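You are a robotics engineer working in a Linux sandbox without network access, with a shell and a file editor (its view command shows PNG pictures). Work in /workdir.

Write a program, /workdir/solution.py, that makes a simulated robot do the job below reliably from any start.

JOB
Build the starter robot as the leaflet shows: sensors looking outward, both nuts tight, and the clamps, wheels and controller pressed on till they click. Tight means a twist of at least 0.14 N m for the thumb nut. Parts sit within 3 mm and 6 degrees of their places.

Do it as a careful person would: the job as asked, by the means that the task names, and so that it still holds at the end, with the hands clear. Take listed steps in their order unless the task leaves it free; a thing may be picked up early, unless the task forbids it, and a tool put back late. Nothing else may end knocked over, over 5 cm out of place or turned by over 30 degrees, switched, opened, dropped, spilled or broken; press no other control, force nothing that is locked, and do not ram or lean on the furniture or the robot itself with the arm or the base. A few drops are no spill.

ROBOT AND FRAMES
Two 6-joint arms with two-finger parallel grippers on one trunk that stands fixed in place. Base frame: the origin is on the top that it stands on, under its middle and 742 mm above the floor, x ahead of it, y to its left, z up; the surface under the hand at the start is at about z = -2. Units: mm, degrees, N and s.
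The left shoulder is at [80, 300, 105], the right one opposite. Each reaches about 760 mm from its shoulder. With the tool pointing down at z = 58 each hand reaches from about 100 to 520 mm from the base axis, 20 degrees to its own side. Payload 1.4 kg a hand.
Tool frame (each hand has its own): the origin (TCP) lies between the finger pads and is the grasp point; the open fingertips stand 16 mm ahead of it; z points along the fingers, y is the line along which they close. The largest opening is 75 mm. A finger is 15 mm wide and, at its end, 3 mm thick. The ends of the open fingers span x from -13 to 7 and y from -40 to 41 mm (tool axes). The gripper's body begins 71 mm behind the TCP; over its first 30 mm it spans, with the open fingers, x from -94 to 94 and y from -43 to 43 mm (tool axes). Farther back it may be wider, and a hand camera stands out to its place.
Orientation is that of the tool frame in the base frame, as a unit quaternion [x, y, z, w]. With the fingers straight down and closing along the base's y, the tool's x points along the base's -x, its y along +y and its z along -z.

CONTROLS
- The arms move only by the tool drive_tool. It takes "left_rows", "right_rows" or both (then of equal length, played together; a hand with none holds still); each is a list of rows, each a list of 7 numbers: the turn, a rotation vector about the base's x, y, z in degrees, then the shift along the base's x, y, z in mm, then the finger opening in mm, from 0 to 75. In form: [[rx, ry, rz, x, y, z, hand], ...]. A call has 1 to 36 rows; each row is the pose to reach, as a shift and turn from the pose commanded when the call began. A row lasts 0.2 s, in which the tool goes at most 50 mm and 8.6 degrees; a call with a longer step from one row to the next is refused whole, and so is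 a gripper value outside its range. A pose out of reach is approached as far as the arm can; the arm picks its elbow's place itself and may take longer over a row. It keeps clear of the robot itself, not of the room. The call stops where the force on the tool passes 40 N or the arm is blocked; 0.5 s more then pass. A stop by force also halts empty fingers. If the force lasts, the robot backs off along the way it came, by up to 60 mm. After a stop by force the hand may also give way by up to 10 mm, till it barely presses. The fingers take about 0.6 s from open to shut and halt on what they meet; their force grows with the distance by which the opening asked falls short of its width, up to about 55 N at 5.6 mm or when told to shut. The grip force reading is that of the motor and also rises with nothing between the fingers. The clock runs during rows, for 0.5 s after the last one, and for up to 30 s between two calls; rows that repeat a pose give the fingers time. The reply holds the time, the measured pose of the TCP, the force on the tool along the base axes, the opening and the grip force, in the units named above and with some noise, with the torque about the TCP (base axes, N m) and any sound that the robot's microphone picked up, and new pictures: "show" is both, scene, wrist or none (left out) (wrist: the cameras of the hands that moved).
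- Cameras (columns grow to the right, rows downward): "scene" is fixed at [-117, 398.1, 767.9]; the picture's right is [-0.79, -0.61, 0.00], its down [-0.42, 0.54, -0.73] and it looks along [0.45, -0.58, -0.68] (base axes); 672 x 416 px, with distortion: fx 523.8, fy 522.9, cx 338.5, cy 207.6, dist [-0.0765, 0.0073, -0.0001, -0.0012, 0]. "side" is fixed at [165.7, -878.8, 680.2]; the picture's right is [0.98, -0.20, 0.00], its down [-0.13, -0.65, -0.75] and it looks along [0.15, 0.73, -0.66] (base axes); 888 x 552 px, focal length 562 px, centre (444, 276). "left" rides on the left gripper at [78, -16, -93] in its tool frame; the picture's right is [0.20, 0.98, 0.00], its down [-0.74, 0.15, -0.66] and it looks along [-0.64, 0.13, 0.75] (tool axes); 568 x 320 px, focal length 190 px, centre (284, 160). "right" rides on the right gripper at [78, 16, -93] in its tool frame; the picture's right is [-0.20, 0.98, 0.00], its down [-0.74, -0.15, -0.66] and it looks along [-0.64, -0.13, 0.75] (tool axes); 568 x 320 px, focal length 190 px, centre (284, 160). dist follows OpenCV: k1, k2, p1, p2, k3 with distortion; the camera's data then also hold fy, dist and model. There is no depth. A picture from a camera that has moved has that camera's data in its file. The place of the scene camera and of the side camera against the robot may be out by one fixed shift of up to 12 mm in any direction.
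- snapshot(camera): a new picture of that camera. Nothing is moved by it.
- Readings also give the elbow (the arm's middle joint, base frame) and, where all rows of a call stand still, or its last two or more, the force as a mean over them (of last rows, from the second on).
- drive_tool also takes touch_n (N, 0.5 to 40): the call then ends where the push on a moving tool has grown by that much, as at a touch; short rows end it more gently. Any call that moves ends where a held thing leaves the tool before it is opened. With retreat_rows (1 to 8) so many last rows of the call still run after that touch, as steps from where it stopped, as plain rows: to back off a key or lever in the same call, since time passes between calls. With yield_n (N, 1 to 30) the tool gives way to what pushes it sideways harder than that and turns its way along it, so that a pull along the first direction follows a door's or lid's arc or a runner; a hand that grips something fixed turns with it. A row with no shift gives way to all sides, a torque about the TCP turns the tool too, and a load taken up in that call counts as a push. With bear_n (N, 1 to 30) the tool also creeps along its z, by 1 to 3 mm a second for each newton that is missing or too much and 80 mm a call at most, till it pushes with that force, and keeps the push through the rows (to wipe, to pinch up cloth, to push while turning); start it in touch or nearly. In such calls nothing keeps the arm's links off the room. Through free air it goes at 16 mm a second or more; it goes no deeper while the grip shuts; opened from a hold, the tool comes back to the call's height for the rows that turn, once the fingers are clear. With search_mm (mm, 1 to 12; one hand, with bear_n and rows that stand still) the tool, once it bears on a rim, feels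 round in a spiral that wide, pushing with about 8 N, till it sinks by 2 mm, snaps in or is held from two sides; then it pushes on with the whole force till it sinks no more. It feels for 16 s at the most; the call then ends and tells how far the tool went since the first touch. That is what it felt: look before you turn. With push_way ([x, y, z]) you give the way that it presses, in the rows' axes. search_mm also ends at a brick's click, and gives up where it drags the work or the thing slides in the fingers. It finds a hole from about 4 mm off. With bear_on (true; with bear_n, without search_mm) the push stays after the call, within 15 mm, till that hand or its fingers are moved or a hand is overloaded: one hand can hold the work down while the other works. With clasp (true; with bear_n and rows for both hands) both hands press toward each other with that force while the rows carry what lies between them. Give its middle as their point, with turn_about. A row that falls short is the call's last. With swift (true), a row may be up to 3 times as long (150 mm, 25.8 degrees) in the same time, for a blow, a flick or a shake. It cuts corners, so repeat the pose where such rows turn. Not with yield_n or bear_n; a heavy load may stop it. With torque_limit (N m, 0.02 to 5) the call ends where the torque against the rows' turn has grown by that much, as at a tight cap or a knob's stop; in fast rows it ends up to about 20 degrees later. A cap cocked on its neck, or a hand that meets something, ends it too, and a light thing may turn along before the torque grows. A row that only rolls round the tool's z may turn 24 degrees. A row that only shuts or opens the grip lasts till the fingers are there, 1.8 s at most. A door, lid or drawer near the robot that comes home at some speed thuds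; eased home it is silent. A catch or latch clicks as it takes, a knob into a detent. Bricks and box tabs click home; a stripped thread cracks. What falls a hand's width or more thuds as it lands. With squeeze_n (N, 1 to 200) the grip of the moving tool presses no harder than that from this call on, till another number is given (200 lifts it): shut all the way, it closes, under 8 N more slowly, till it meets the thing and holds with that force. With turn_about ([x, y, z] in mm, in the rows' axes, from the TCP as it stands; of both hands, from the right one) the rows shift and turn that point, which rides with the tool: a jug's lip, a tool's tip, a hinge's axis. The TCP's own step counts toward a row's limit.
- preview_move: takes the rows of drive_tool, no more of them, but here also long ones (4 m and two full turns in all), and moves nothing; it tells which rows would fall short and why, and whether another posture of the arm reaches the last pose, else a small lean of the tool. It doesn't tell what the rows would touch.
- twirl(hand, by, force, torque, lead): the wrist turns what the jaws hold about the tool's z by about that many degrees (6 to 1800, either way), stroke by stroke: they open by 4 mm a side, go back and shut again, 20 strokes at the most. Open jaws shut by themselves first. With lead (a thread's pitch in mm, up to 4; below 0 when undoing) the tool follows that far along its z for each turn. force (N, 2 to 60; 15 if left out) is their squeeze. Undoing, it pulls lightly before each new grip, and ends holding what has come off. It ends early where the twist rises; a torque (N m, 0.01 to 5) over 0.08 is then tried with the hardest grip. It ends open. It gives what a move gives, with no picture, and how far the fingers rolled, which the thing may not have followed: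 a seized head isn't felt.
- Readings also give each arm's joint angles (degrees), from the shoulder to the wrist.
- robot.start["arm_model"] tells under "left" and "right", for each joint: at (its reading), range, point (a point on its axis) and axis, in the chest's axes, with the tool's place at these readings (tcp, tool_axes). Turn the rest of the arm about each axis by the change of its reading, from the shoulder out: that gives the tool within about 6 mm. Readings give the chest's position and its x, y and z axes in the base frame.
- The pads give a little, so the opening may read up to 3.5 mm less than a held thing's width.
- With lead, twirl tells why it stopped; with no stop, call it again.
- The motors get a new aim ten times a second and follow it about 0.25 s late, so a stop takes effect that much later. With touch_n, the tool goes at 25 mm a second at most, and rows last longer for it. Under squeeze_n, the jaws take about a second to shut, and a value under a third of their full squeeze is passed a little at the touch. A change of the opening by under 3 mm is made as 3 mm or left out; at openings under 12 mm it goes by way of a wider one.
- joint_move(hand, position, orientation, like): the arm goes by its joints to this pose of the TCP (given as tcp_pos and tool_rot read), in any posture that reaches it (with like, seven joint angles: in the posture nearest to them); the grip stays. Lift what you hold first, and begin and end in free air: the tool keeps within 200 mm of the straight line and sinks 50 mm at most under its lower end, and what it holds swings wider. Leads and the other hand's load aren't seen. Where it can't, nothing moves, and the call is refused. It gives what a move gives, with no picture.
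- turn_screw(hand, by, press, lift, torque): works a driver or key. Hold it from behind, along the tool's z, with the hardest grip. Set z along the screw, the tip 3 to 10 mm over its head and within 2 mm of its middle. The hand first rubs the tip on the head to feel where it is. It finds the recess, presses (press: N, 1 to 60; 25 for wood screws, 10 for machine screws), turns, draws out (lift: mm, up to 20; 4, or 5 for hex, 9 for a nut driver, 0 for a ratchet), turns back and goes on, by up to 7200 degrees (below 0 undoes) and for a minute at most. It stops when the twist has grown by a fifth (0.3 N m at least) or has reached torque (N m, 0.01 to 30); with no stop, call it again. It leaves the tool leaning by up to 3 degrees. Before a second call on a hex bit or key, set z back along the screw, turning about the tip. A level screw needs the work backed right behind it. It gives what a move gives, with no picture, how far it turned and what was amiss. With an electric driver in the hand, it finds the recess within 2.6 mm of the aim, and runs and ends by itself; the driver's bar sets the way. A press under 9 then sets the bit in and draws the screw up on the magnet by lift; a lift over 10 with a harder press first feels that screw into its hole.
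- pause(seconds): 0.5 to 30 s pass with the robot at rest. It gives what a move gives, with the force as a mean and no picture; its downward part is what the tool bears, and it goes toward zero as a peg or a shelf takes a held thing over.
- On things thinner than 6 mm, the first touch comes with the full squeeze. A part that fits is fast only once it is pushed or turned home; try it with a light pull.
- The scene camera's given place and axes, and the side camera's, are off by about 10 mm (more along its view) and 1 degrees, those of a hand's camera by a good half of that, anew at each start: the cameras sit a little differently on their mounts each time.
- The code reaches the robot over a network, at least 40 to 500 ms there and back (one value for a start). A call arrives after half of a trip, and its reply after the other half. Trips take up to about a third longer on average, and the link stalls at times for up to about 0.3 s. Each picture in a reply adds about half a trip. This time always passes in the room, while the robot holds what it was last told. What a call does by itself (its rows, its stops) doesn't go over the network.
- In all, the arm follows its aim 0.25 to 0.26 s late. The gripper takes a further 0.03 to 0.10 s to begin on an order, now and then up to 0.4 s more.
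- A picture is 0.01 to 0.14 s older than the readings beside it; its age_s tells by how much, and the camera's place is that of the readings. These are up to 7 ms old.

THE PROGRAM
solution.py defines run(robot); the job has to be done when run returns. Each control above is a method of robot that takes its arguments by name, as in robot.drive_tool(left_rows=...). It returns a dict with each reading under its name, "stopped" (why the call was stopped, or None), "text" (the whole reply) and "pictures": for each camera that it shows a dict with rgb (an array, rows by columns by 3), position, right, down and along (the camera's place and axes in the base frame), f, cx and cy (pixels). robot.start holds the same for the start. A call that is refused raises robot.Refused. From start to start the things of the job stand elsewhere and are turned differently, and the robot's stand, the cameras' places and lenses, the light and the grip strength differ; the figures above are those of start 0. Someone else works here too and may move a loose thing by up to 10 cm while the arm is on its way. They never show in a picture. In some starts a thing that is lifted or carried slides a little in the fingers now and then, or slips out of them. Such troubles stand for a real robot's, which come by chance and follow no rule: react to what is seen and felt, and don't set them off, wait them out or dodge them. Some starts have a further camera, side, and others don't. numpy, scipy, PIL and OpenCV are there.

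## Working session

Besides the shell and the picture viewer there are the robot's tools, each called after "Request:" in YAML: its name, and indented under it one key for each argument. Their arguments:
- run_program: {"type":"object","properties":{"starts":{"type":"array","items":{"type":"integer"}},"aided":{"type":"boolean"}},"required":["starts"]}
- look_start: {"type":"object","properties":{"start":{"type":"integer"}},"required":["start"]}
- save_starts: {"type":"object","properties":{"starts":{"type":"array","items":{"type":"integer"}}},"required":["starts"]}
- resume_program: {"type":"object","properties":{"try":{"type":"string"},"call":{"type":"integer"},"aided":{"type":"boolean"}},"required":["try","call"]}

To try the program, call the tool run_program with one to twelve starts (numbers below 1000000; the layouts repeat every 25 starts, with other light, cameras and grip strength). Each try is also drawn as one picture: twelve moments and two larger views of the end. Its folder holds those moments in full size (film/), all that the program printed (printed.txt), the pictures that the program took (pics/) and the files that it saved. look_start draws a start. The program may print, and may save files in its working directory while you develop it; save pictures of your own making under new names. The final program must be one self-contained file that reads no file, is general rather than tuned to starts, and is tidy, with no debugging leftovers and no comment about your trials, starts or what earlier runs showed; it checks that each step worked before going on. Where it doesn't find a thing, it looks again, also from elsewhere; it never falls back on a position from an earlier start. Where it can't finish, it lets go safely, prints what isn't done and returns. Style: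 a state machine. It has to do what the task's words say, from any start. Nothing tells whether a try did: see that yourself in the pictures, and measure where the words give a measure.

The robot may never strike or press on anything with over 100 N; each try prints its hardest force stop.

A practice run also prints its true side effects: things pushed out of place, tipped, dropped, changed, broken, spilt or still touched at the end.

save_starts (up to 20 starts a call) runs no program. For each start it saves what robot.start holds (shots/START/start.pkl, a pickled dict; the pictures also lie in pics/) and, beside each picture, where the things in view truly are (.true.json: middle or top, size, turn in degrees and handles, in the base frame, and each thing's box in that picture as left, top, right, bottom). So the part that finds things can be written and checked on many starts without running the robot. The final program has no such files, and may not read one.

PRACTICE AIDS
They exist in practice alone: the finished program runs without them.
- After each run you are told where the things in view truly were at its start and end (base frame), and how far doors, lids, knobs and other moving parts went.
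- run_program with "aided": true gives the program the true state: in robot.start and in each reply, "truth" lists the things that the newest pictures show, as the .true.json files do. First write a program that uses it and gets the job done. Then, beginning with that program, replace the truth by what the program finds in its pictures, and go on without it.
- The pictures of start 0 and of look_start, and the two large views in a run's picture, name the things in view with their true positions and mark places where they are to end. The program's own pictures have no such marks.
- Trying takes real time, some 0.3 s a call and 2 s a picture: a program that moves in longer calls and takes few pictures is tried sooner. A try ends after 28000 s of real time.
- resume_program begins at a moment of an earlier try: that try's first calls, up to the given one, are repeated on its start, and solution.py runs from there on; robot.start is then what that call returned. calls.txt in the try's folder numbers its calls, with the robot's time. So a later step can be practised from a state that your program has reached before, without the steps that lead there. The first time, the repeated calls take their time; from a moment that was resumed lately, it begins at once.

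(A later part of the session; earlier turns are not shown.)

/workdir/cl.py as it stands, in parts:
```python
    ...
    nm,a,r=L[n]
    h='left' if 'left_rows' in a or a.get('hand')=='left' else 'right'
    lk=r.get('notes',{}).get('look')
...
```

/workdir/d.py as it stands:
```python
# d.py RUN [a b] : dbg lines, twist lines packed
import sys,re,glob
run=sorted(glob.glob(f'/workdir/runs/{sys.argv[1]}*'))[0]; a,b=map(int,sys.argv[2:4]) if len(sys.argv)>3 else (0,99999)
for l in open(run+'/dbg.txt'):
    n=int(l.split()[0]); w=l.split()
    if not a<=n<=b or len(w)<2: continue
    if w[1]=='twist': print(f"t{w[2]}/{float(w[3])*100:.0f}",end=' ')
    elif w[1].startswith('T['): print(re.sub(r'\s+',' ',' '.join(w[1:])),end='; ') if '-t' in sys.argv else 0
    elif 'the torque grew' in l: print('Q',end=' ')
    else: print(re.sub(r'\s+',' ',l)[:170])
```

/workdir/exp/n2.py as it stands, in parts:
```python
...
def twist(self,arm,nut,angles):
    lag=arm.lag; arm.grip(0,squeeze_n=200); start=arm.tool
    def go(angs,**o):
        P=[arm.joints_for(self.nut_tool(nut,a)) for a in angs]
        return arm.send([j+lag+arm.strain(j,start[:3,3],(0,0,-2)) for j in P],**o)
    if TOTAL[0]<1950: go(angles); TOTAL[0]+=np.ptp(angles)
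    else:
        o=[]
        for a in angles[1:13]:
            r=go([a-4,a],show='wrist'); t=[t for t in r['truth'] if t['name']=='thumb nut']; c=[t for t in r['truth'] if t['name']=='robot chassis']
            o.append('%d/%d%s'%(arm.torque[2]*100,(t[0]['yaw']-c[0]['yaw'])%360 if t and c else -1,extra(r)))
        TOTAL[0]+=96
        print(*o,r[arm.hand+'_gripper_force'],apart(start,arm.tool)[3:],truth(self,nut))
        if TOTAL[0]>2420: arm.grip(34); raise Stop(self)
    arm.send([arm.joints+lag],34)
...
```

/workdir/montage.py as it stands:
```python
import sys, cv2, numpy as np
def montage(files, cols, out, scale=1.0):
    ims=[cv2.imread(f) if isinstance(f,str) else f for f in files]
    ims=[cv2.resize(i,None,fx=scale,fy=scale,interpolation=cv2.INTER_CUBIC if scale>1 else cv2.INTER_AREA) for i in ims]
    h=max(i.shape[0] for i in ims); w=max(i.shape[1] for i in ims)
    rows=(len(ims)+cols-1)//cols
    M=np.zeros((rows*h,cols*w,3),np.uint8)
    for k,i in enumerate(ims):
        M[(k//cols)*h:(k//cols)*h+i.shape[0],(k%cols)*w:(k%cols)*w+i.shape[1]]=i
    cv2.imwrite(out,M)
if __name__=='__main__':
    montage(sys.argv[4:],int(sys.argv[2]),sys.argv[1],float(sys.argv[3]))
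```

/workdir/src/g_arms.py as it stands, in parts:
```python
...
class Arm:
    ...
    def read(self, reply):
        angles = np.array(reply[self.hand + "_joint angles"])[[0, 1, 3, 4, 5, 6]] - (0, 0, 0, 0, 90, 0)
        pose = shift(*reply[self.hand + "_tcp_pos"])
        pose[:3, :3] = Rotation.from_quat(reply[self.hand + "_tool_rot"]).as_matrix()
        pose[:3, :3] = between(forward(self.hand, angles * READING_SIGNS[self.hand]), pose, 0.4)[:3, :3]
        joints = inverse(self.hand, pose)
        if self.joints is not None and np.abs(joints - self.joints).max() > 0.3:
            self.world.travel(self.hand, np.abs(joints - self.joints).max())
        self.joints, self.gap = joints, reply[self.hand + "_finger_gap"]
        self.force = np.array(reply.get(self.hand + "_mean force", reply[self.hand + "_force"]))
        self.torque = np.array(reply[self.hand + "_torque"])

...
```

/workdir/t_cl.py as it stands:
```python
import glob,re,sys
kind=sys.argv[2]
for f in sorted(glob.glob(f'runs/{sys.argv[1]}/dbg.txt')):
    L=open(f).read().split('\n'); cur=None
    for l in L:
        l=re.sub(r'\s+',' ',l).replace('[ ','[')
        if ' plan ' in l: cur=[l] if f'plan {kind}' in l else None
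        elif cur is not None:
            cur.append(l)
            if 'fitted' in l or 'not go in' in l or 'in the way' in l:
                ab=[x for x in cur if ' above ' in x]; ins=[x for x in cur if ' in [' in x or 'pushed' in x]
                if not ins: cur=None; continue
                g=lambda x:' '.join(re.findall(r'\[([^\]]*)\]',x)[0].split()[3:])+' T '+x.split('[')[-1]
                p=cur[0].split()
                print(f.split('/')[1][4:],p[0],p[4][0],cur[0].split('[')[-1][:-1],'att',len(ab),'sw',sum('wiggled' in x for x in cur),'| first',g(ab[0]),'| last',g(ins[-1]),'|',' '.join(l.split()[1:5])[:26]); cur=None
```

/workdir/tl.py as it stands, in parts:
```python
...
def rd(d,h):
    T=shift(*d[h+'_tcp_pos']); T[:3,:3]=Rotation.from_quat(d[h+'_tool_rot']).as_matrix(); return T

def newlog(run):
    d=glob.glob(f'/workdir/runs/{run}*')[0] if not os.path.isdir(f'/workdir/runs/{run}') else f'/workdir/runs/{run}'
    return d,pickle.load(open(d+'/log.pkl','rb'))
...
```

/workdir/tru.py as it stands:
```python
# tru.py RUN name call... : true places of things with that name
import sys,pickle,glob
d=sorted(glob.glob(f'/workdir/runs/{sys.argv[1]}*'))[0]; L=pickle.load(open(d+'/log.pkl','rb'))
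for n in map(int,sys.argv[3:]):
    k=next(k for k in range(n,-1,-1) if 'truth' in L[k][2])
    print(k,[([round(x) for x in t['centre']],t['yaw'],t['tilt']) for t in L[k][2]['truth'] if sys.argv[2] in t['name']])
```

```bash
cd /workdir && grep -n "^DECK\|^NUT\|^CONTROLLER\|^SENSOR\|^CLAMP" -A3 src/c_shapes.py | cut -c1-260; python3 t_cl.py '04[35]*' nut; python3 d.py 045_start17 1020 1120 | cut -c1-140 | head -24;
```

```text
27:CLAMP = Solid([box((-9.4, -6.5), (-11.45, 11.45), (0, 13.8), ORANGE),
28-               *[box((-6.5, 9.4), (side * 8.35, side * 11.45), (0, 13.8), ORANGE) for side in (-1, 1)]])
29-WHEEL = Solid(placed(shift(z=24) @ ALONG_X, [
30-    rod(0, 0, 20, (-5.4, 5.4), BLACK, 24), rod(0, 0, 16, (-5.9, 0), CREAM, 24), rod(0, 0, 16, (0, 5.9), SPOKES, 24),
--
34:SENSOR = Solid([box((-7, 7), (-2.5, 2.5), (0, 8), BLACK), box((-9, 9), (-3.9, 3.9), (8, 28), BLACK),
35-                box((-8.8, 8.8), (3.9, 4.1), (8.2, 27.8), GREEN),
36-                *ball(4.5, -5.9, 18.6, 3.4, RED), *ball(-4.5, -5.9, 18.6, 3.4, WHITE)])
37-SPACER = Solid([rod(0, 0, 6, (0, 23.9), CREAM), rod(0, 0, 2.9, (23.9, 23.92), GREY, 12)])
38:DECK = Solid([box((-41.9, 41.9), (-27.9, 27.9), (12, 14), JADE), prism([(-5.5, -20.2), (0, -26.8), (5.5, -20.2)], (14, 14.02), WHITE),
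39-              *paired([box((4.8, 10.4), (-17.3, 17.5), (14, 21.6), BLACK), box((21.6, 32.1), (-6.8, 5.2), (14, 15.5), DARK),
40-                       rod(37.2, -2, 2.5, (14, 19.6), STEEL, 10),
41-                       *[rod(x, y - AXLE, radius, (14, top), colour, 12) for x, y in POSTS[::2]
--
43:NUT = Solid([rod(0, 0, 5.8, (0, 5.6), BRONZE), rod(0, 0, 11, (5.6, 15), BRASS, 20), rod(0, 0, 2.5, (15, 15.02), BLACK, 12)])
44:CONTROLLER = Solid([box((-10.5, 10.5), (-19, 19), (8.3, 9.9), NAVY), box((-7, 7), (-13, 5.1), (9.9, 18.8), STEEL),
45-                    box((-4, 4), (13.7, 19.5), (9.9, 12.9), WHITE),
46-                    *paired([box((7, 8.1), (-16.1, 14.2), (0, 5.9), BRONZE), box((6.4, 8.8), (-16.1, 14.3), (5.9, 8.3), BLACK)])])
47-STRIP = Solid([box((-70, 70), (-18, 18), (0, 2), WHITE),
--
50:DECK_STAND = Solid([rod(0, 0, 42, (0, 12), WHITE)])
51-LEAFLET = Solid([(np.array([[(x, 0, 0), (x, 190, 0), (x, 152, 264)] for x in (-214, 214)], float), CREAM)])
52-
53-# ------------------------------------------------------------------ the gripper, in the tool's frame
start0 715 r 0, 0 att 1 sw 1 | first 0.5 -0.4 13.3 T -1 -1 14]/1 | last -0. -0. 4.3 T 0 0 5]/0 | fitted nut False 5.4
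start0 971 r 0, 0 att 1 sw 2 | first 0.8 0.5 13.7 T 247, -4, 23]-4/0 - | last -0.8 1.1 6.8 T 248, -6, 23]-5/0 - | fitted nut False 5.0
start19 815 r 0, 0 att 1 sw 0 | first -0.3 0.4 15.4 T 315, 36, 17]12/0 - | last -0.2 -0. 4.3 T 315, 36, 17]12/0 - | fitted nut False 4.6
start19 1115 l 0, 0 att 1 sw 0 | first 0.6 0. 13.2 T 0 0 15]/0 | last 0.2 1.1 3.1 T 0 0 5]/0 | fitted nut False 5.6
start22 757 l 0, 0 att 1 sw 0 | first 0.1 0.3 13.3 T 0 0 13]/1 | last 0.1 0.3 4.8 T 0 0 5]/0 | fitted nut False 5.5
start22 990 r 0 att 1 sw 0 | first 0.3 0.2 13.7 T 329, 52, 17]157/0 - | last -0.4 -0.4 4.5 T 328, 52, 17]157/0 - | fitted nut False 5.7
start37 727 r 0, 0 att 1 sw 0 | first -0.4 0.8 14.8 T 416, -94, 20]-164/0 - | last -0.2 0.8 3.9 T 415, -94, 20]-164/0 - | fitted nut False 5.3
start1 590 r 0, 0 att 1 sw 0 | first -0.7 -0.1 14.3 T 1 -1 15]/0 | last -0.1 0.2 4.1 T 0 0 5]/0 | fitted nut False 4.8
start1 742 r 0, 0 att 1 sw 0 | first -0.5 0.3 13.7 T 302, -213, 16]145/0 - | last -0.5 -0.2 4.8 T 302, -213, 16]145/0 - | fitted nut False 5.5
start10 754 r 0, 0 att 1 sw 1 | first 0.5 0.2 14.4 T 1 -3 15]/0 | last 0.6 0.6 4.3 T 1 1 5]/0 | fitted nut False 4.8
start10 906 r 0, 0 att 1 sw 0 | first 0.2 0.3 13.8 T 399, -30, 16]164/0 - | last 0. 0. 4.8 T 399, -30, 16]164/0 - | fitted nut False 5.5
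start11 686 r 0, 0 att 1 sw 0 | first 0.3 -0.1 12.5 T 0 -3 14]/0 | last 0.1 1.1 4.2 T 0 0 5]/0 | fitted nut False 6.4
start11 820 r 0, 0 att 1 sw 0 | first -0.2 -0.2 14.1 T 260, -47, 16]-179/0 - | last -0.1 0.3 4.4 T 260, -47, 16]-180/0 - | fitted nut False 5.4
start16 1177 l 0, 0 att 1 sw 0 | first -0.5 0.6 13. T 360, 215, 16]1/0 - | last -0. 0.2 4.5 T 361, 216, 16]0/0 - | fitted nut False 6.3
start16 1337 l 0, 0 att 1 sw 0 | first 0.1 0.2 13.4 T -1 0 13]/0 | last 0.3 0.3 5.2 T 0 0 5]/0 | fitted nut False 6.4
start17 667 r 0, 0 att 1 sw 0 | first 0.5 0.6 10.3 T 256, 108, 19]129/0 - | last -0.2 -0.2 4.6 T 255, 107, 19]129/0 - | fitted nut False 4.7
start17 1015 l 0, 0 att 6 sw 10 | first -0. -0.6 12.9 T 3 2 13]/179 | last 0. -0.5 11.1 T 3 3 11]/178 | TROUBLE Trouble('the nut d
start17 1122 l 0 att 6 sw 10 | first -0.2 0.5 13.3 T 2 4 13]/178 | last 1.4 0.8 10.9 T 4 4 11]/177 | TROUBLE Trouble('the nut d
start17 1212 l 0, 0 att 6 sw 10 | first -0.5 -0.1 12.7 T 1 2 14]/180 | last 1.3 -1.3 10.3 T 4 2 11]/179 | TROUBLE Trouble('the nut d
start17 1308 l 0 att 4 sw 8 | first -0.3 -0.1 13.6 T 2 4 14]/179 | last -1.6 -3.6 4.5 T 1 0 5]/180 | fitted nut False 0.8
start18 780 r 0, 0 att 1 sw 2 | first -0.2 -0.2 12.6 T -1 0 12]/1 | last 0.4 0.1 4.2 T 0 -1 5]/0 | fitted nut False 5.6
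start18 1004 r 0, 0 att 1 sw 2 | first -0.7 0. 13.8 T 223, -93, 19]172/0 - | last 1.3 0.1 4.4 T 223, -94, 19]172/0 - | fitted nut False 5.1
start21 669 r 0, 0 att 1 sw 0 | first 0. -0.7 14.1 T 322, 66, 23]-144/0 - | last -0.3 0.7 4.3 T 322, 66, 23]-144/0 - | fitted nut False 6.1
start21 862 l 0, 0 att 1 sw 0 | first 0.3 -0. 11.2 T 2 1 11]/0 | last -0.5 -0.8 4.4 T 0 -1 5]/0 | fitted nut False 5.4
start23 694 l 0, 0 att 1 sw 0 | first 0.4 0.1 12.6 T 387, 116, 19]11/0 - | last 0.3 0.4 4.2 T 386, 117, 19]11/0 - | fitted nut False 5.4
start3 615 l 0, 0 att 1 sw 0 | first -0.2 0. 13.5 T 2 0 13]/0 | last -0.5 0.3 4.9 T 1 -1 5]/0 | fitted nut False 6.1
start3 775 l 0, 0 att 1 sw 1 | first -0.5 -0.2 13.4 T 298, 107, 18]17/0 - | last 0.3 -0. 4.5 T 297, 107, 18]15/0 - | fitted nut False 5.1
start5 688 r 0, 0 att 1 sw 1 | first -0.4 -0.3 14.2 T 337, -140, 15]-107/0 - | last 0.4 0.5 3.9 T 335, -140, 16]-108/1 - | fitted nut False 5.1
start5 835 r 0, 0 att 1 sw 1 | first -0.7 -0.1 11. T 0 -1 11]/1 | last -0.1 0.5 5.2 T 1 -1 5]/1 | fitted nut False 5.8
1027 picked -1.1 [ 0. -0.1 0. -1.1 -0.5 -2. ] 
1031 above [-0.1 0.2 0.2 -0. -0.6 12.9] T[309, 91, 19]23/0 [ 3 2 13]/179 
1032 in [-0.2 0.1 0.8 -0.7 0.2 11.2] [ 0. -0.2 4.7] T[309, 91, 19]23/0 [ 3 2 11]/179 
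1033 in [-0.3 0. 0.2 -0.8 0.1 11.2] [0.3 0.5 4.5] T[309, 90, 19]23/0 [ 3 3 11]/179 
1038 wiggled [-0.4 1.7 -0.7 2.3 0.1 10.7] [ 0.3 -0.8 4.9] T[309, 90, 19]23/0 [ 5 3 11]/177 
1039 in [-0.7 0.2 0.4 1.1 -0.2 11. ] [0.7 1.7 6.3] T[309, 90, 19]23/0 [ 5 3 11]/178 
1044 wiggled [-2. -1.2 0.8 -0.5 0.6 11. ] [ 1.3 -0.2 3.4] T[309, 90, 19]23/0 [ 4 3 11]/177 
1045 in [-0.9 -0. 0.1 0.9 -0.5 11. ] [-0.5 0.3 3.7] T[309, 90, 19]23/0 [ 5 3 11]/178 
1048 above [ 0. 0. -0.2 -0.1 -1. 13. ] T[309, 90, 19]23/0 [ 4 2 13]/179 
1049 in [-0.2 -0.2 -0.4 1.2 -1.8 10.9] [ 0.1 -0.2 2.9] T[309, 90, 19]23/0 [ 5 2 11]/179 
1050 in [-0.2 -0.2 -0.3 0.8 -1.6 11.1] [0.6 0.2 4.4] T[309, 90, 19]23/0 [ 5 2 11]/179 
1054 wiggled [-1.1 -1.3 -0.1 -0.7 1. 11.3] [ 0.5 -0.8 2. ] T[309, 90, 19]23/0 [ 3 3 11]/178 
1055 in [-0.3 -0.4 -0.1 -0.7 -0.3 10.9] [-1. -0.4 2. ] T[309, 90, 19]23/0 [ 3 2 11]/179 
1058 wiggled [-0.5 -0.1 0.1 2.3 2.6 10.9] [-0.8 -0.2 1.1] T[309, 90, 19]23/0 [ 5 5 11]/179 
1059 in [-0.2 -0.1 0.3 1.2 0.5 10.8] [0.3 0.8 5.3] T[309, 90, 19]23/0 [ 5 3 11]/179 
1064 above [-0.1 0.2 -0.4 -1.5 0.1 13.7] T[309, 90, 19]23/0 [ 2 3 14]/179 
1065 in [ 0.2 -0.2 -0.5 -1.4 1. 10.6] [0.8 0.7 3.8] T[309, 90, 19]23/0 [ 2 4 11]/179 
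1066 in [-0.1 -0.3 -0.3 -1.3 0.6 10.7] [1.9 0.3 3.7] T[309, 90, 19]23/0 [ 2 4 11]/179 
1072 wiggled [-0.1 1. -0.6 2.9 -0.2 10.2] [-2. -0.7 1.8] T[309, 90, 19]22/0 [ 5 3 11]/177 
1073 in [-0.8 -0.4 0.1 1.4 -0. 10.6] [0.9 0.4 2.5] T[309, 90, 19]22/0 [ 4 3 11]/178 
1077 wiggled [-0.7 -1.7 0.6 -3.1 -0.7 10.4] [-1.3 2.7 4.7] T[309, 90, 19]22/0 [ 1 3 11]/178 
1078 in [-0.4 -0.8 0.3 -2.2 -1. 10.8] [-0.8 0.5 2.4] T[309, 90, 19]22/0 [ 1 2 11]/179 
1083 above [-0.1 0.2 -0.1 0.7 1.2 13.2] T[309, 90, 19]22/0 [ 4 4 13]/178 
1084 in [-0.4 -0.2 -0.1 2.5 -0.5 11. ] [-0.3 -0.7 2.2] T[309, 90, 19]22/0 [ 5 4 11]/178 
```

```bash
cd /workdir && cat > t_tmp.py <<'EOF'
from tl import *
for run,a,b in (('045_start17',663,668),('045_start10',1350,1355),('044_start37',121,126)):
    d,L=newlog(run)
    for n in range(a,b):
        name,kw,r=L[n][:3]
        rows=kw.get('left_rows') or kw.get('right_rows')
        h='left' if kw.get('left_rows') else 'right'
        print(run,n,{k:v for k,v in kw.items() if 'rows' not in k},len(rows),{round(x[6]) for x in rows},r[h+'_finger_gap'],r[h+'_gripper_force'],r['clock'],r[h+'_tcp_pos'])
    print(np.round(rows[:8]).astype(int).tolist()); print(r['text'][:300].replace('\n',' | '))
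EOF
python3 t_tmp.py; python3 tru.py 045_start17 "thumb nut" 663 666 667 668 1015; grep -h "left the tool" runs/04*/dbg.txt runs/03*/dbg.txt | wc -l
```

```text
045_start17 663 {'show': 'wrist'} 1 {27} 27.4 0.0 1627.0 [493.3, 60.5, 18.0]
045_start17 664 {'squeeze_n': 30} 1 {0} 20.9 29.8 1628.0 [492.7, 59.5, 19.5]
045_start17 665 {} 3 {0} 20.9 29.4 1629.2 [493.8, 59.6, 34.6]
045_start17 666 {'show': 'wrist'} 3 {0} 20.9 29.3 1630.4 [493.3, 60.7, 67.9]
045_start17 667 {'show': 'wrist'} 13 {0} 0.0 25.6 1632.7 [364.4, 30.9, 110.9]
[[0, 0, -1, -9, -5, 5, 0], [0, 0, -3, -26, -13, 14, 0], [0, 0, -7, -64, -24, 29, 0], [0, 0, -11, -104, -29, 41, 0], [0, 0, -14, -144, -29, 49, 0], [0, 0, -18, -183, -22, 52, 0], [0, 0, -22, -221, -9, 51, 0], [0, 0, -26, -257, 8, 45, 0]]
clock: 1632.7 | left_tcp_pos: [364.4, 30.9, 110.9] | left_tool_rot: [0.965, 0.263, -0.002, 0.01] | left_force: [-0.3, 0.3, 0.8] | left_torque: [-0.01, 0.01, -0.01] | left_finger_gap: 0.0 | left_gripper_force: 25.6 | left_joint angles: [47.3, 26.9, 0.0, 74.4, 77.9, 89.3, -102.2] | left_elbow: [154.0, 197.8, 341.0] | r
045_start10 1350 {'show': 'wrist'} 1 {19} 19.0 0.0 2410.7 [291.3, 254.4, 19.7]
045_start10 1351 {'squeeze_n': 30} 1 {0} 13.3 30.9 2411.8 [291.3, 254.7, 19.7]
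045_start10 1352 {} 3 {0} 13.3 30.2 2413.0 [290.9, 254.8, 32.6]
045_start10 1353 {'show': 'wrist'} 3 {0} 13.3 31.1 2414.3 [291.1, 258.9, 68.7]
045_start10 1354 {'show': 'wrist'} 34 {0} 0.0 0.1 2417.4 [209.1, 293.7, 103.8]
[[0, 0, 0, 0, 0, 8, 0], [0, 0, 0, 0, 0, 16, 0], [1, 0, -2, -4, 1, 17, 0], [2, 0, -5, -13, 4, 18, 0], [3, 1, -10, -25, 9, 20, 0], [5, 2, -17, -42, 16, 24, 0], [6, 3, -24, -59, 23, 28, 0], [7, 4, -29, -72, 29, 32, 0]]
clock: 2417.4 | left_tcp_pos: [209.1, 293.7, 103.8] | left_tool_rot: [-0.458, 0.883, 0.031, -0.098] | left_force: [-0.5, 1.0, -0.9] | left_torque: [0.0, -0.03, 0.06] | left_finger_gap: 0.0 | left_gripper_force: 0.1 | left_joint angles: [-9.6, -9.8, 0.0, 120.9, 80.6, 90.0, 45.1] | left_elbow: [35.8, 295.9, 365.0] | ri
044_start37 121 {'show': 'wrist'} 1 {27} 26.8 0.0 448.2 [283.3, -397.2, 10.9]
044_start37 122 {'squeeze_n': 30} 1 {0} 20.7 26.8 449.6 [282.4, -397.5, 11.0]
044_start37 123 {} 3 {0} 20.7 26.1 450.8 [281.4, -396.9, 24.6]
044_start37 124 {'show': 'wrist'} 3 {0} 20.7 26.5 452.1 [272.1, -408.0, 55.8]
044_start37 125 {'show': 'wrist'} 26 {0} 0.0 11.5 454.1 [277.9, -405.4, 53.4]
[[-1, -1, 1, 1, 0, 0, 0], [-3, -3, 4, 2, 1, 0, 0], [-6, -6, 10, 3, 2, -1, 0], [-10, -9, 15, 5, 3, -1, 0], [-14, -12, 21, 7, 3, -2, 0], [-17, -16, 27, 9, 3, -4, 0], [-21, -19, 32, 11, 3, -5, 0], [-25, -22, 38, 13, 2, -7, 0]]
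clock: 454.1 | left_tcp_pos: [228.9, 255.3, 105.6] | left_tool_rot: [-0.686, 0.728, -0.011, 0.002] | left_force: [-0.3, 0.6, 0.1] | left_torque: [-0.02, -0.01, 0.0] | left_finger_gap: 13.7 | left_gripper_force: 0.0 | left_joint angles: [-0.5, -23.4, 0.0, 127.6, 74.8, 89.2, 86.1] | left_elbow: [-25.1, 299.0, 346.8] | 
663 [([497, 62, 2], -144.0, 0)]
666 [([497, 62, 52], -144.0, 0)]
667 [([374, 54, 2], -27.0, 180)]
668 [([374, 54, 2], -27.0, 180)]
1015 []
6
```

```bash
cd /workdir && grep "left the tool" runs/04*/dbg.txt runs/03*/dbg.txt | cut -c1-70; python3 d.py 045_start10 1354 1610 | grep -v "release\|out of reach" | cut -c1-110 | head -40; python3 d.py 045_start15 455 546 | grep -v "release\|out of reach" | cut -c1-120 | head -20; python3 tru.py 045_start15 "wall sensor" 470 476 478 480 484 487 499 514 529 545
```

```text
runs/044_start37/dbg.txt:125    > stopped in row 6 (right hand): the h
runs/044_start4/dbg.txt:97    > stopped in row 4 (left hand): the held
runs/045_start10/dbg.txt:1354    > stopped in row 11 (left hand): the 
runs/045_start12/dbg.txt:999    > stopped in row 4 (right hand): the h
runs/045_start17/dbg.txt:667    > stopped in row 5 (left hand): the he
runs/036_start6/dbg.txt:103    > stopped in row 14 (right hand): the h
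1354 > stopped in row 11 (left hand): the held thing left the tool; the commanded pose is now the measured one
1354 TROUBLE Lost('the controller is not where it was') [('deliver', 2495), ('fit', 2250), ('travel', 1112), (
1362 plan controller 90 left [193.1 289.9] [259.8 -66.2] [22, -36] 
1367 TROUBLE Lost('the controller is not where it was') [('take', 2490), ('pick', 2002), ('straddle', 1996), (
1373 plan controller 95 left [193.1 289.8] [ 328.6 -168.9] [34, -25] 
1383 picked 0.2 [-0. -0. 0. -3.5 -0.3 4.2] 
1389 set 3.2 
1393 plan controller 57 right [ 330.9 -176.1] [ 410. -200.] [31, -45] 
1408 picked 0.0 [ 0. 0.3 -0.1 -1.6 -0.5 2.2] 
1413 set -0.1 
1417 looking after controller 
1423 plan controller 95 right [ 438.9 -174.8] [ 316.1 -281.4] [-34, 25] 
1433 picked 0.0 [ 0. -0.1 -0.1 2.5 -0.3 4. ] 
1438 set -0.8 
1442 looking after controller 
1446 plan controller 57 right [ 311.8 -277.2] [ 360. -175.] [31, -45] 
1456 picked 0.1 [-0. 0.1 0. 0. 0.2 1.9] 
1461 set -0.3 
1465 looking after controller 
1470 plan controller 92 right [ 384.5 -200.7] [ 334.8 -341.2] [-45, 14] 
1482 picked 0.2 [-0. 0. 0.1 2.9 0.4 3.3] 
1487 set -1.2 
1491 TROUBLE Trouble('the controller does not come to lie right') [('deliver', 2500)] 
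1493 plan controller 70 right [ 334.5 -347.7] [ 260. -175.] [31, -45] 
1502 picked 0.1 [ 0.1 -0. -0.1 -2.1 -0.4 2.1] 
1507 set 3.8 
1511 looking after controller 
1512 TROUBLE Trouble('the controller does not come to lie right') [('deliver', 2500)] 
1532 TROUBLE Trouble('no controller was found') [('seek_part', 2486)] 
1537 plan controller 102 right [ 262.5 -156.4] [228.6 -43.9] [-14, -14] 
1546 picked 0.1 [ 0.1 0.1 -0.1 -0.3 -0.3 0.4] 
1551 set -0.3 
1555 TROUBLE Trouble('the controller does not come to lie right') [('deliver', 2500)] 
1557 plan controller 61 right [234.2 -49.9] [ 185. -150.] [-43, 34] 
1568 picked 0.0 [-0. 0.1 0. 2.8 0.4 1.5] 
1573 set 0.1 
1577 looking after controller 
1584 TROUBLE Trouble('the controller does not come to lie right') [('deliver', 2500)] 
1584 plan controller 114 right [ 160.9 -121. ] [ 328.9 -168.6] [-34, 25] 
1596 picked 0.0 [ 0.2 1. -0.1 4.1 -0.7 7.4] 
460 plan sensor 28 left [ 434.8 -145.1] [285. -75.] [-36, 34] 
474 picked -0.8 [ 0. -0.6 -0. -1.7 0.1 1. ] 
480 set 1.9 
484 looking after sensor 
487 TROUBLE Unhandy('no hand can take the sensor') [('choose', 2700), ('choose', 2468), ('plan', 1957)] 
494 dragged 30.8 [85. 0. 0.] [84.9 0.1 -1.5] 
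499 TROUBLE Unhandy('no hand can take the sensor') [('choose', 2700), ('choose', 2468), ('plan', 1957)] 
509 dragged 26.0 [-82.1 22. 0. ] [-83. 21.8 0.4] 
514 TROUBLE Unhandy('no hand can take the sensor') [('choose', 2700), ('choose', 2468), ('plan', 1957)] 
524 dragged 25.8 [-5.7 21.3 0. ] [-4.3 20.3 3.1] 
529 TROUBLE Unhandy('no hand can take the sensor') [('choose', 2700), ('choose', 2468), ('plan', 1957)] 
534 TROUBLE Lost('the sensor is not where it was') [('draw_near', 2524), ('drag', 2103), ('straddle', 1996), ('watch', 1
538 TROUBLE Unhandy('no hand can take the sensor') [('choose', 2700), ('choose', 2468), ('plan', 1957)] 
541 TROUBLE Lost('the sensor is not where it was') [('draw_near', 2524), ('drag', 2103), ('straddle', 1994), ('watch', 1
545 TROUBLE Unhandy('no hand can take the sensor') [('choose', 2700), ('choose', 2468), ('plan', 1957)] 
545 TROUBLE Unhandy('no hand can take the sensor') [('choose', 2700), ('choose', 2468), ('plan', 1957)] 
545 TROUBLE Unhandy('no hand can take the sensor') [('choose', 2700), ('choose', 2468), ('plan', 1957)] 
545 TROUBLE Unhandy('no hand can take the sensor') [('choose', 2700), ('choose', 2468), ('plan', 1957)] 
545 TROUBLE Unhandy('no hand can take the sensor') [('choose', 2700), ('choose', 2468), ('plan', 1957)] 
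545 TROUBLE Unhandy('no hand can take the sensor') [('choose', 2700), ('choose', 2468), ('plan', 1957)] 
470 [([433, -140, -3], -180.0, 67), ([294, 60, 18], -115.0, 1), ([289, 25, 18], -71.0, 2)]
476 [([284, -70, 46], 91.0, 3), ([294, 60, 18], -115.0, 1), ([289, 25, 18], -71.0, 2)]
478 [([284, -71, 8], 91.0, 3), ([294, 60, 18], -115.0, 1), ([289, 25, 18], -71.0, 2)]
480 [([285, -72, 6], 91.0, 4), ([294, 60, 18], -115.0, 1), ([289, 25, 18], -71.0, 2)]
484 [([290, -73, -3], 90.0, 67), ([294, 60, 18], -115.0, 1), ([289, 25, 18], -71.0, 2)]
487 [([290, -73, -3], 90.0, 67), ([294, 60, 18], -115.0, 1), ([289, 25, 18], -71.0, 2)]
499 [([373, -71, -3], 91.0, 67), ([294, 60, 18], -115.0, 1), ([289, 25, 18], -71.0, 2)]
514 [([287, -49, -3], 77.0, 67), ([294, 60, 18], -115.0, 1), ([289, 25, 18], -71.0, 2)]
529 [([279, -26, -3], 67.0, 67), ([294, 60, 18], -115.0, 1), ([289, 25, 18], -71.0, 2)]
545 [([279, -26, -3], 67.0, 67), ([294, 60, 18], -115.0, 1), ([289, 25, 18], -71.0, 2)]
```

```bash
cd /workdir && cat off.py | head -40; cat src/h_room.py
```

```text
# offline restore: from off import *; w,L=at('039_start12',33)
from t_sv import *
import t_sv
def at(run,n=None):
    d,L=newlog(run); t_sv.REC=Rec(Fake(full(d,L,0))); w=Builder(t_sv.REC)
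    ns=sorted(int(re.findall(r'_(\d+).pkl',f)[0]) for f in glob.glob(d+'/state_*.pkl')); n=max(k for k in ns if n is None or k<=n)
    w.take_in(L[n][2]); restore(w,pickle.load(open(f'{d}/state_{n}.pkl','rb'))); return w,L
def show(w):
    print('; '.join(f"{t.kind.name} {w.middle(t)[:2].round().astype(int).tolist()} {yaw_of(w.pose(t)):.0f}{'' if t.sure or not w.loose(t) else '?'}{'' if t.offset is SAME else '*'}" for t in w.things if not t.seat))
import tl,time
tl.log=lambda *a:print(*a); tl.tilts=tilts
def why(w,arm,T,gap=14,obs=None,load=None):
    b=w.clearance(arm,T,gap,[],load); return round(float(b),1),[(ob[0].name,round(float(v),1)) for ob in (w.obstacles() if obs is None else obs) if (v:=w.clearance(arm,T,gap,[ob],load))<min(b,3)]
def whys(w,s,k=6):
    for side in (0,1):
      c=s.costs[side]
      for j in np.argsort(c.ravel())[:k]:
        i,tw=np.unravel_index(j,c.shape); p=s.kind.grasps[i].pinch; tool=w.over_floor(s.tools[i,tw],p)
        if np.isfinite(c[i,tw]): print(side,round(c[i,tw],1),p.width,tool[:3,2],round(tool[2,3]-s.tools[i,tw,2,3],1),[why(w,w.arms[side],T,p.width+3 if s.seat else p.gap,s.obstacles) for T in (tool,s.hovers[i,tw])])
# ------------------------------------------------------------------ the room that the arms have

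HAND_HULL = Solid([box((-92, 13), (-50, 50), (-110, -55), DARK), box((-88, -55), (-45, 45), (-60, -45), DARK),
                   box((55, 97), (-36, 36), (-130, -82), DARK), rod(-44, 0, 36, (-250, -110), DARK, 8)])
HAND_POINTS = HAND_HULL.skeleton(12)
HAND = Kind("hand", 0, Solid(HAND_HULL.pieces + fingers(0).pieces))
LINK = Kind("link", 0, Solid([rod(0, 0, 55, (-45, 45), DARK, 8)]))
FIXTURES = Solid([rod(0, 0, 54, (-9, 52), DARK), rod(0, 0, 43, (52, 108), DARK), rod(-5, 0, 28, (108, 700), DARK),
                  *[rod(*BASE[hand][:2], radius, heights, DARK) for hand in HANDS for radius, heights in ((42, (0, 60)), (55, (60, 170)))]])
FOOTED = Solid(FIXTURES.pieces + [box((14, 106), (BASE[hand][1] - 108, BASE[hand][1] + 108), (-5, 4), DARK) for hand in HANDS])
AMPLE, FAR = 22.0, 33.0
SURROUNDINGS = Solid([box((-2000, 2000), (200, 900), (-900, 2000), DARK), box((-2000, -680), (-90, 900), (-900, 310), DARK)])
INWARD = {"left": -1, "right": 1}
DRAWN_IN, TUCKED = (0, 102, 80), (-10, 121, 81)
SCATTER = np.array([18, 15, 15, 12, 8, 30])


def folded(swing, fold=TUCKED, roll=0.0):
    """The posture in which the shoulder, elbow and wrist take this fold."""
    return np.r_[swing, fold, 0, np.clip(roll, -45, 45)]


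def link_points(hand, joints):
    """Points along the middle of an arm, from its shoulder by way of its wrist motor to its camera."""
    frames = joint_frames(hand, joints)
    marks = [*(frame[:3, 3] for frame in frames[1:4]), *carry(frames[4], [(-50, 0, 0), (0, 0, 0)]),
             *carry(frames[-1], [(-50, 0, -70), (0, 0, -25), (55, 0, -95)])]
    return np.vstack([np.linspace(a, b, int(length(b - a) / 35) + 2) for a, b in zip(marks, marks[1:])])


@functools.lru_cache(maxsize=None)
def finger_shape(gap):
    solid = fingers(gap, padded=True)
    return solid, solid.skeleton(3)


def gap_between(one, other, pose):
    """The distance between two (solid, points) pairs, the other at pose in the frame of the one."""
    if length(carry(pose, other[0].middle) - one[0].middle) > one[0].radius + other[0].radius + FAR:
        return FAR
    return min(one[0].distance(carry(pose, other[1]), FAR), other[0].distance(carry(inv(pose), one[1]), FAR))


def paced(postures, spares):
    """Some of the closely spaced postures of a leg: more of them near its ends and where there is little room."""
    index = 0
    while index < len(postures):
        index += int(np.clip(min(min(spares[index:index + 6]) / 5, 1 + index, (len(postures) - index + 1) / 2), 1, 4))
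        yield postures[index - 1]


class Room:
    """The arms and the things, and the free ways among them."""

    def __init__(self, robot):
        self.robot, self.world, self.things, self.clicked = robot, World(), [], False
        self.setbacks = self.slides = self.drags = self.stops = self.leeway = 0
        self.dice = np.random.default_rng(0)
        self.arms = [Arm(hand, self.world, self.call) for hand in HANDS]
        self.take_in(robot.start)

    def take_in(self, reply):
        for arm in self.arms:
            arm.read(reply)
        self.clicked |= bool(re.search("click|snap", str(reply.get("heard"))))
        for arm in self.arms:
            if arm.held and arm.gap < min(arm.grasp.pinch.width - 5, 6):
                raise Lost(arm.held)
        return reply

    def call(self, control, **arguments):
        try:
            return self.take_in(getattr(self.robot, control)(**arguments))
        except self.robot.Refused as refusal:
            raise Refusal(f"{control} was refused: {refusal}")

    def other(self, arm):
        return self.arms[arm is self.arms[0]]

    def holder(self, thing):
        return next((arm for arm in self.arms if arm.held is thing), None)

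    def pose(self, thing):
        arm = self.holder(thing)
        return (arm.tool if arm else self.world.pose(thing.place)) @ thing.offset

    def add(self, kind, rest, pose, spread):
        thing = Thing(kind, self.world.new_place(), rest)
        self.world.put(thing.place, pose @ inv(rest), spread)
        self.things.append(thing)
        return thing

    def obstacles(self, *ignored):
        """The kinds and poses of the things that lie about, and of an arm that is at work."""
        obstacles = [(thing.kind, self.pose(thing)) for thing in self.things if thing not in ignored and not self.holder(thing)]
        obstacles += [(kind, pose @ shift(x, -self.leeway)) for kind, pose in obstacles
                      for x in (-self.leeway, self.leeway) if x and kind.name == "leaflet"]
        for arm in self.arms:
            if arm.busy and arm not in ignored:
                obstacles += [(HAND, arm.tool)] + [(LINK, shift(*point)) for point in link_points(arm.hand, arm.joints)[:-11:2]]
        return obstacles

    def clearance(self, arm, tool, gap, obstacles, load=None):
        """How many mm the arm has to spare with its tool at this pose; the fingers need none, the rest some."""
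        table, back, hand, tips = self.world.table, inv(tool), (HAND_HULL, HAND_POINTS), finger_shape(round(gap))
        hull = carry(tool, HAND_POINTS)
        spare = [AMPLE, carry(tool, tips[0].corners)[:, 2].min() - table, hull[:, 2].min() - table - 3,
                 FIXTURES.distance(np.vstack([hull, carry(tool, tips[0].corners)]), FAR) - 6 + self.setbacks]
        if load:
            spare.append(carry(tool @ load.offset, load.kind.solid.corners)[:, 2].min() - table)
        for kind, pose in obstacles:
            shape, tall = (kind.solid, kind.skeleton), kind.name == "leaflet"
            spare += [gap_between(tips, shape, back @ pose) - 8 * tall, gap_between(hand, shape, back @ pose) - 3 - 8 * tall]
            if tall:
                links = carry(inv(pose), link_points(arm.hand, inverse(arm.hand, tool))[7:-8])
                wall = min(SURROUNDINGS.distance(links, 80) - 45, SURROUNDINGS.distance(carry(inv(pose), hull), 80) - 15)
                spare += [kind.solid.distance(links, 80) - 50, max(wall, wall / 3)]
            if load:
                spare.append(gap_between((load.kind.solid, load.kind.skeleton), shape, inv(load.offset) @ back @ pose))
        return min(spare)

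    def raised(self, arm, joints, height):
        """The posture with the tool lifted to this height."""
        pose = forward(arm.hand, joints)
        return np.clip(inverse(arm.hand, shift(z=max(height - pose[2, 3], 0)) @ pose), LOWEST + 4, HIGHEST - 4)

    def detours(self, arm, start, goal):
        """Ever more roundabout lists of postures to pass between two others."""
        yield []
        for drawn_in in ([], *([folded(joints[0], fold, joints[5]) for joints in (start, goal)] for fold in (DRAWN_IN, TUCKED))):
            for height in (85, 110, 140):
                yield [self.raised(arm, start, height), *drawn_in, self.raised(arm, goal, height)]
        for _ in range(200):
            yield [self.raised(arm, joints + (folded(joints[0]) - joints) * self.dice.random() + self.dice.normal(0, SCATTER), 100)
                   for joints in (start, goal)]

    def route(self, arm, goal, gap):
        """Postures that lead to the posture goal through free air, with more room the farther they are from the two ends."""
        start, obstacles, ways = arm.joints, self.obstacles(arm), []

        def spare(joints):
            return self.clearance(arm, self.world.tool(arm.hand, joints), gap, obstacles, arm.held)

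        ends = np.array([forward(arm.hand, joints)[:3, 3] for joints in (start, goal)])
        least = np.array([spare(start), spare(goal)]) - 1
        floor = min(8, *least) - self.setbacks
        for detour in self.detours(arm, start, goal):
            legs = [postures_between(arm.hand, a, b, 11) for a, b in itertools.pairwise([start, *detour, goal])]
            postures = np.vstack(legs)
            spares = list(itertools.takewhile(lambda room: room >= floor, map(spare, postures)))
            if len(spares) == len(postures):
                away = np.array([length(ends - forward(arm.hand, joints)[:3, 3]) for joints in postures])
                wished = np.minimum(least + away / 2, np.maximum(least, 0) + away / 5).min(1).clip(max=18)
                shares = np.split(spares, np.cumsum([len(leg) for leg in legs]))
                ways.append(((wished - spares).max(), [joints for leg in zip(legs, shares) for joints in paced(*leg)]))
                ways.sort(key=lambda way: way[0])
                if ways[0][0] < len(ways):
                    break
        if not ways:
            raise Trouble(f"the {arm.hand} arm has no free way")
        return ways[0][1] + [goal]

    def travel(self, arm, goal, opening=None, **options):
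        """Takes the arm to the posture goal; the other arm first gets out of its way, unless it is at work."""
        postures = self.route(arm, goal, max(arm.gap, opening or 0))
        if not self.other(arm).busy:
            self.make_way(self.other(arm), np.vstack([link_points(arm.hand, joints) for joints in postures]))
        return self.follow(arm, postures, opening, **options)

    def make_way(self, arm, swept):
        """Folds the arm and swings it aside if it is near these points."""
        def distance(joints):
            return length(link_points(arm.hand, joints)[:, None] - swept).min()

        aside = [folded(swing * INWARD[arm.hand], fold) for fold in (TUCKED, DRAWN_IN) for swing in sorted(range(-120, 106, 15), key=abs)]
        for joints in sorted([arm.joints, *aside], key=lambda joints: -min(distance(joints), 215)):
            if distance(joints) > 180 and joints is arm.joints:
                return
            if distance(joints) > 180 and self.clearance(arm, self.world.tool(arm.hand, joints), arm.gap, self.obstacles(arm)) > 5:
                with contextlib.suppress(Trouble):
                    self.follow(arm, self.route(arm, joints, arm.gap))
                    return
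        raise Trouble(f"the {arm.hand} arm cannot get out of the way")

    def follow(self, arm, postures, opening=None, **options):
        """Plays the postures, and goes on after a row that fell a little short."""
        goal = postures[-1]
        if (np.abs(arm.lag - arm.free_lag) > STICKING).any():
            arm.anchor()
        for _ in range(5):
            reply = arm.play(postures + [goal] * ("show" in options), opening, **options)
            misses = np.abs(np.subtract(postures, arm.joints)).max(1)
            if reply["stopped"] or "meet" in reply["text"]:
                break
            if misses[-1] < 5 or length(apart(forward(arm.hand, arm.joints), forward(arm.hand, goal))) < 12:
                arm.free_lag = arm.lag
                return reply
            postures = postures[misses.argmin() + 1:] or [goal]
        raise Trouble(f"the {arm.hand} arm did not arrive")
```

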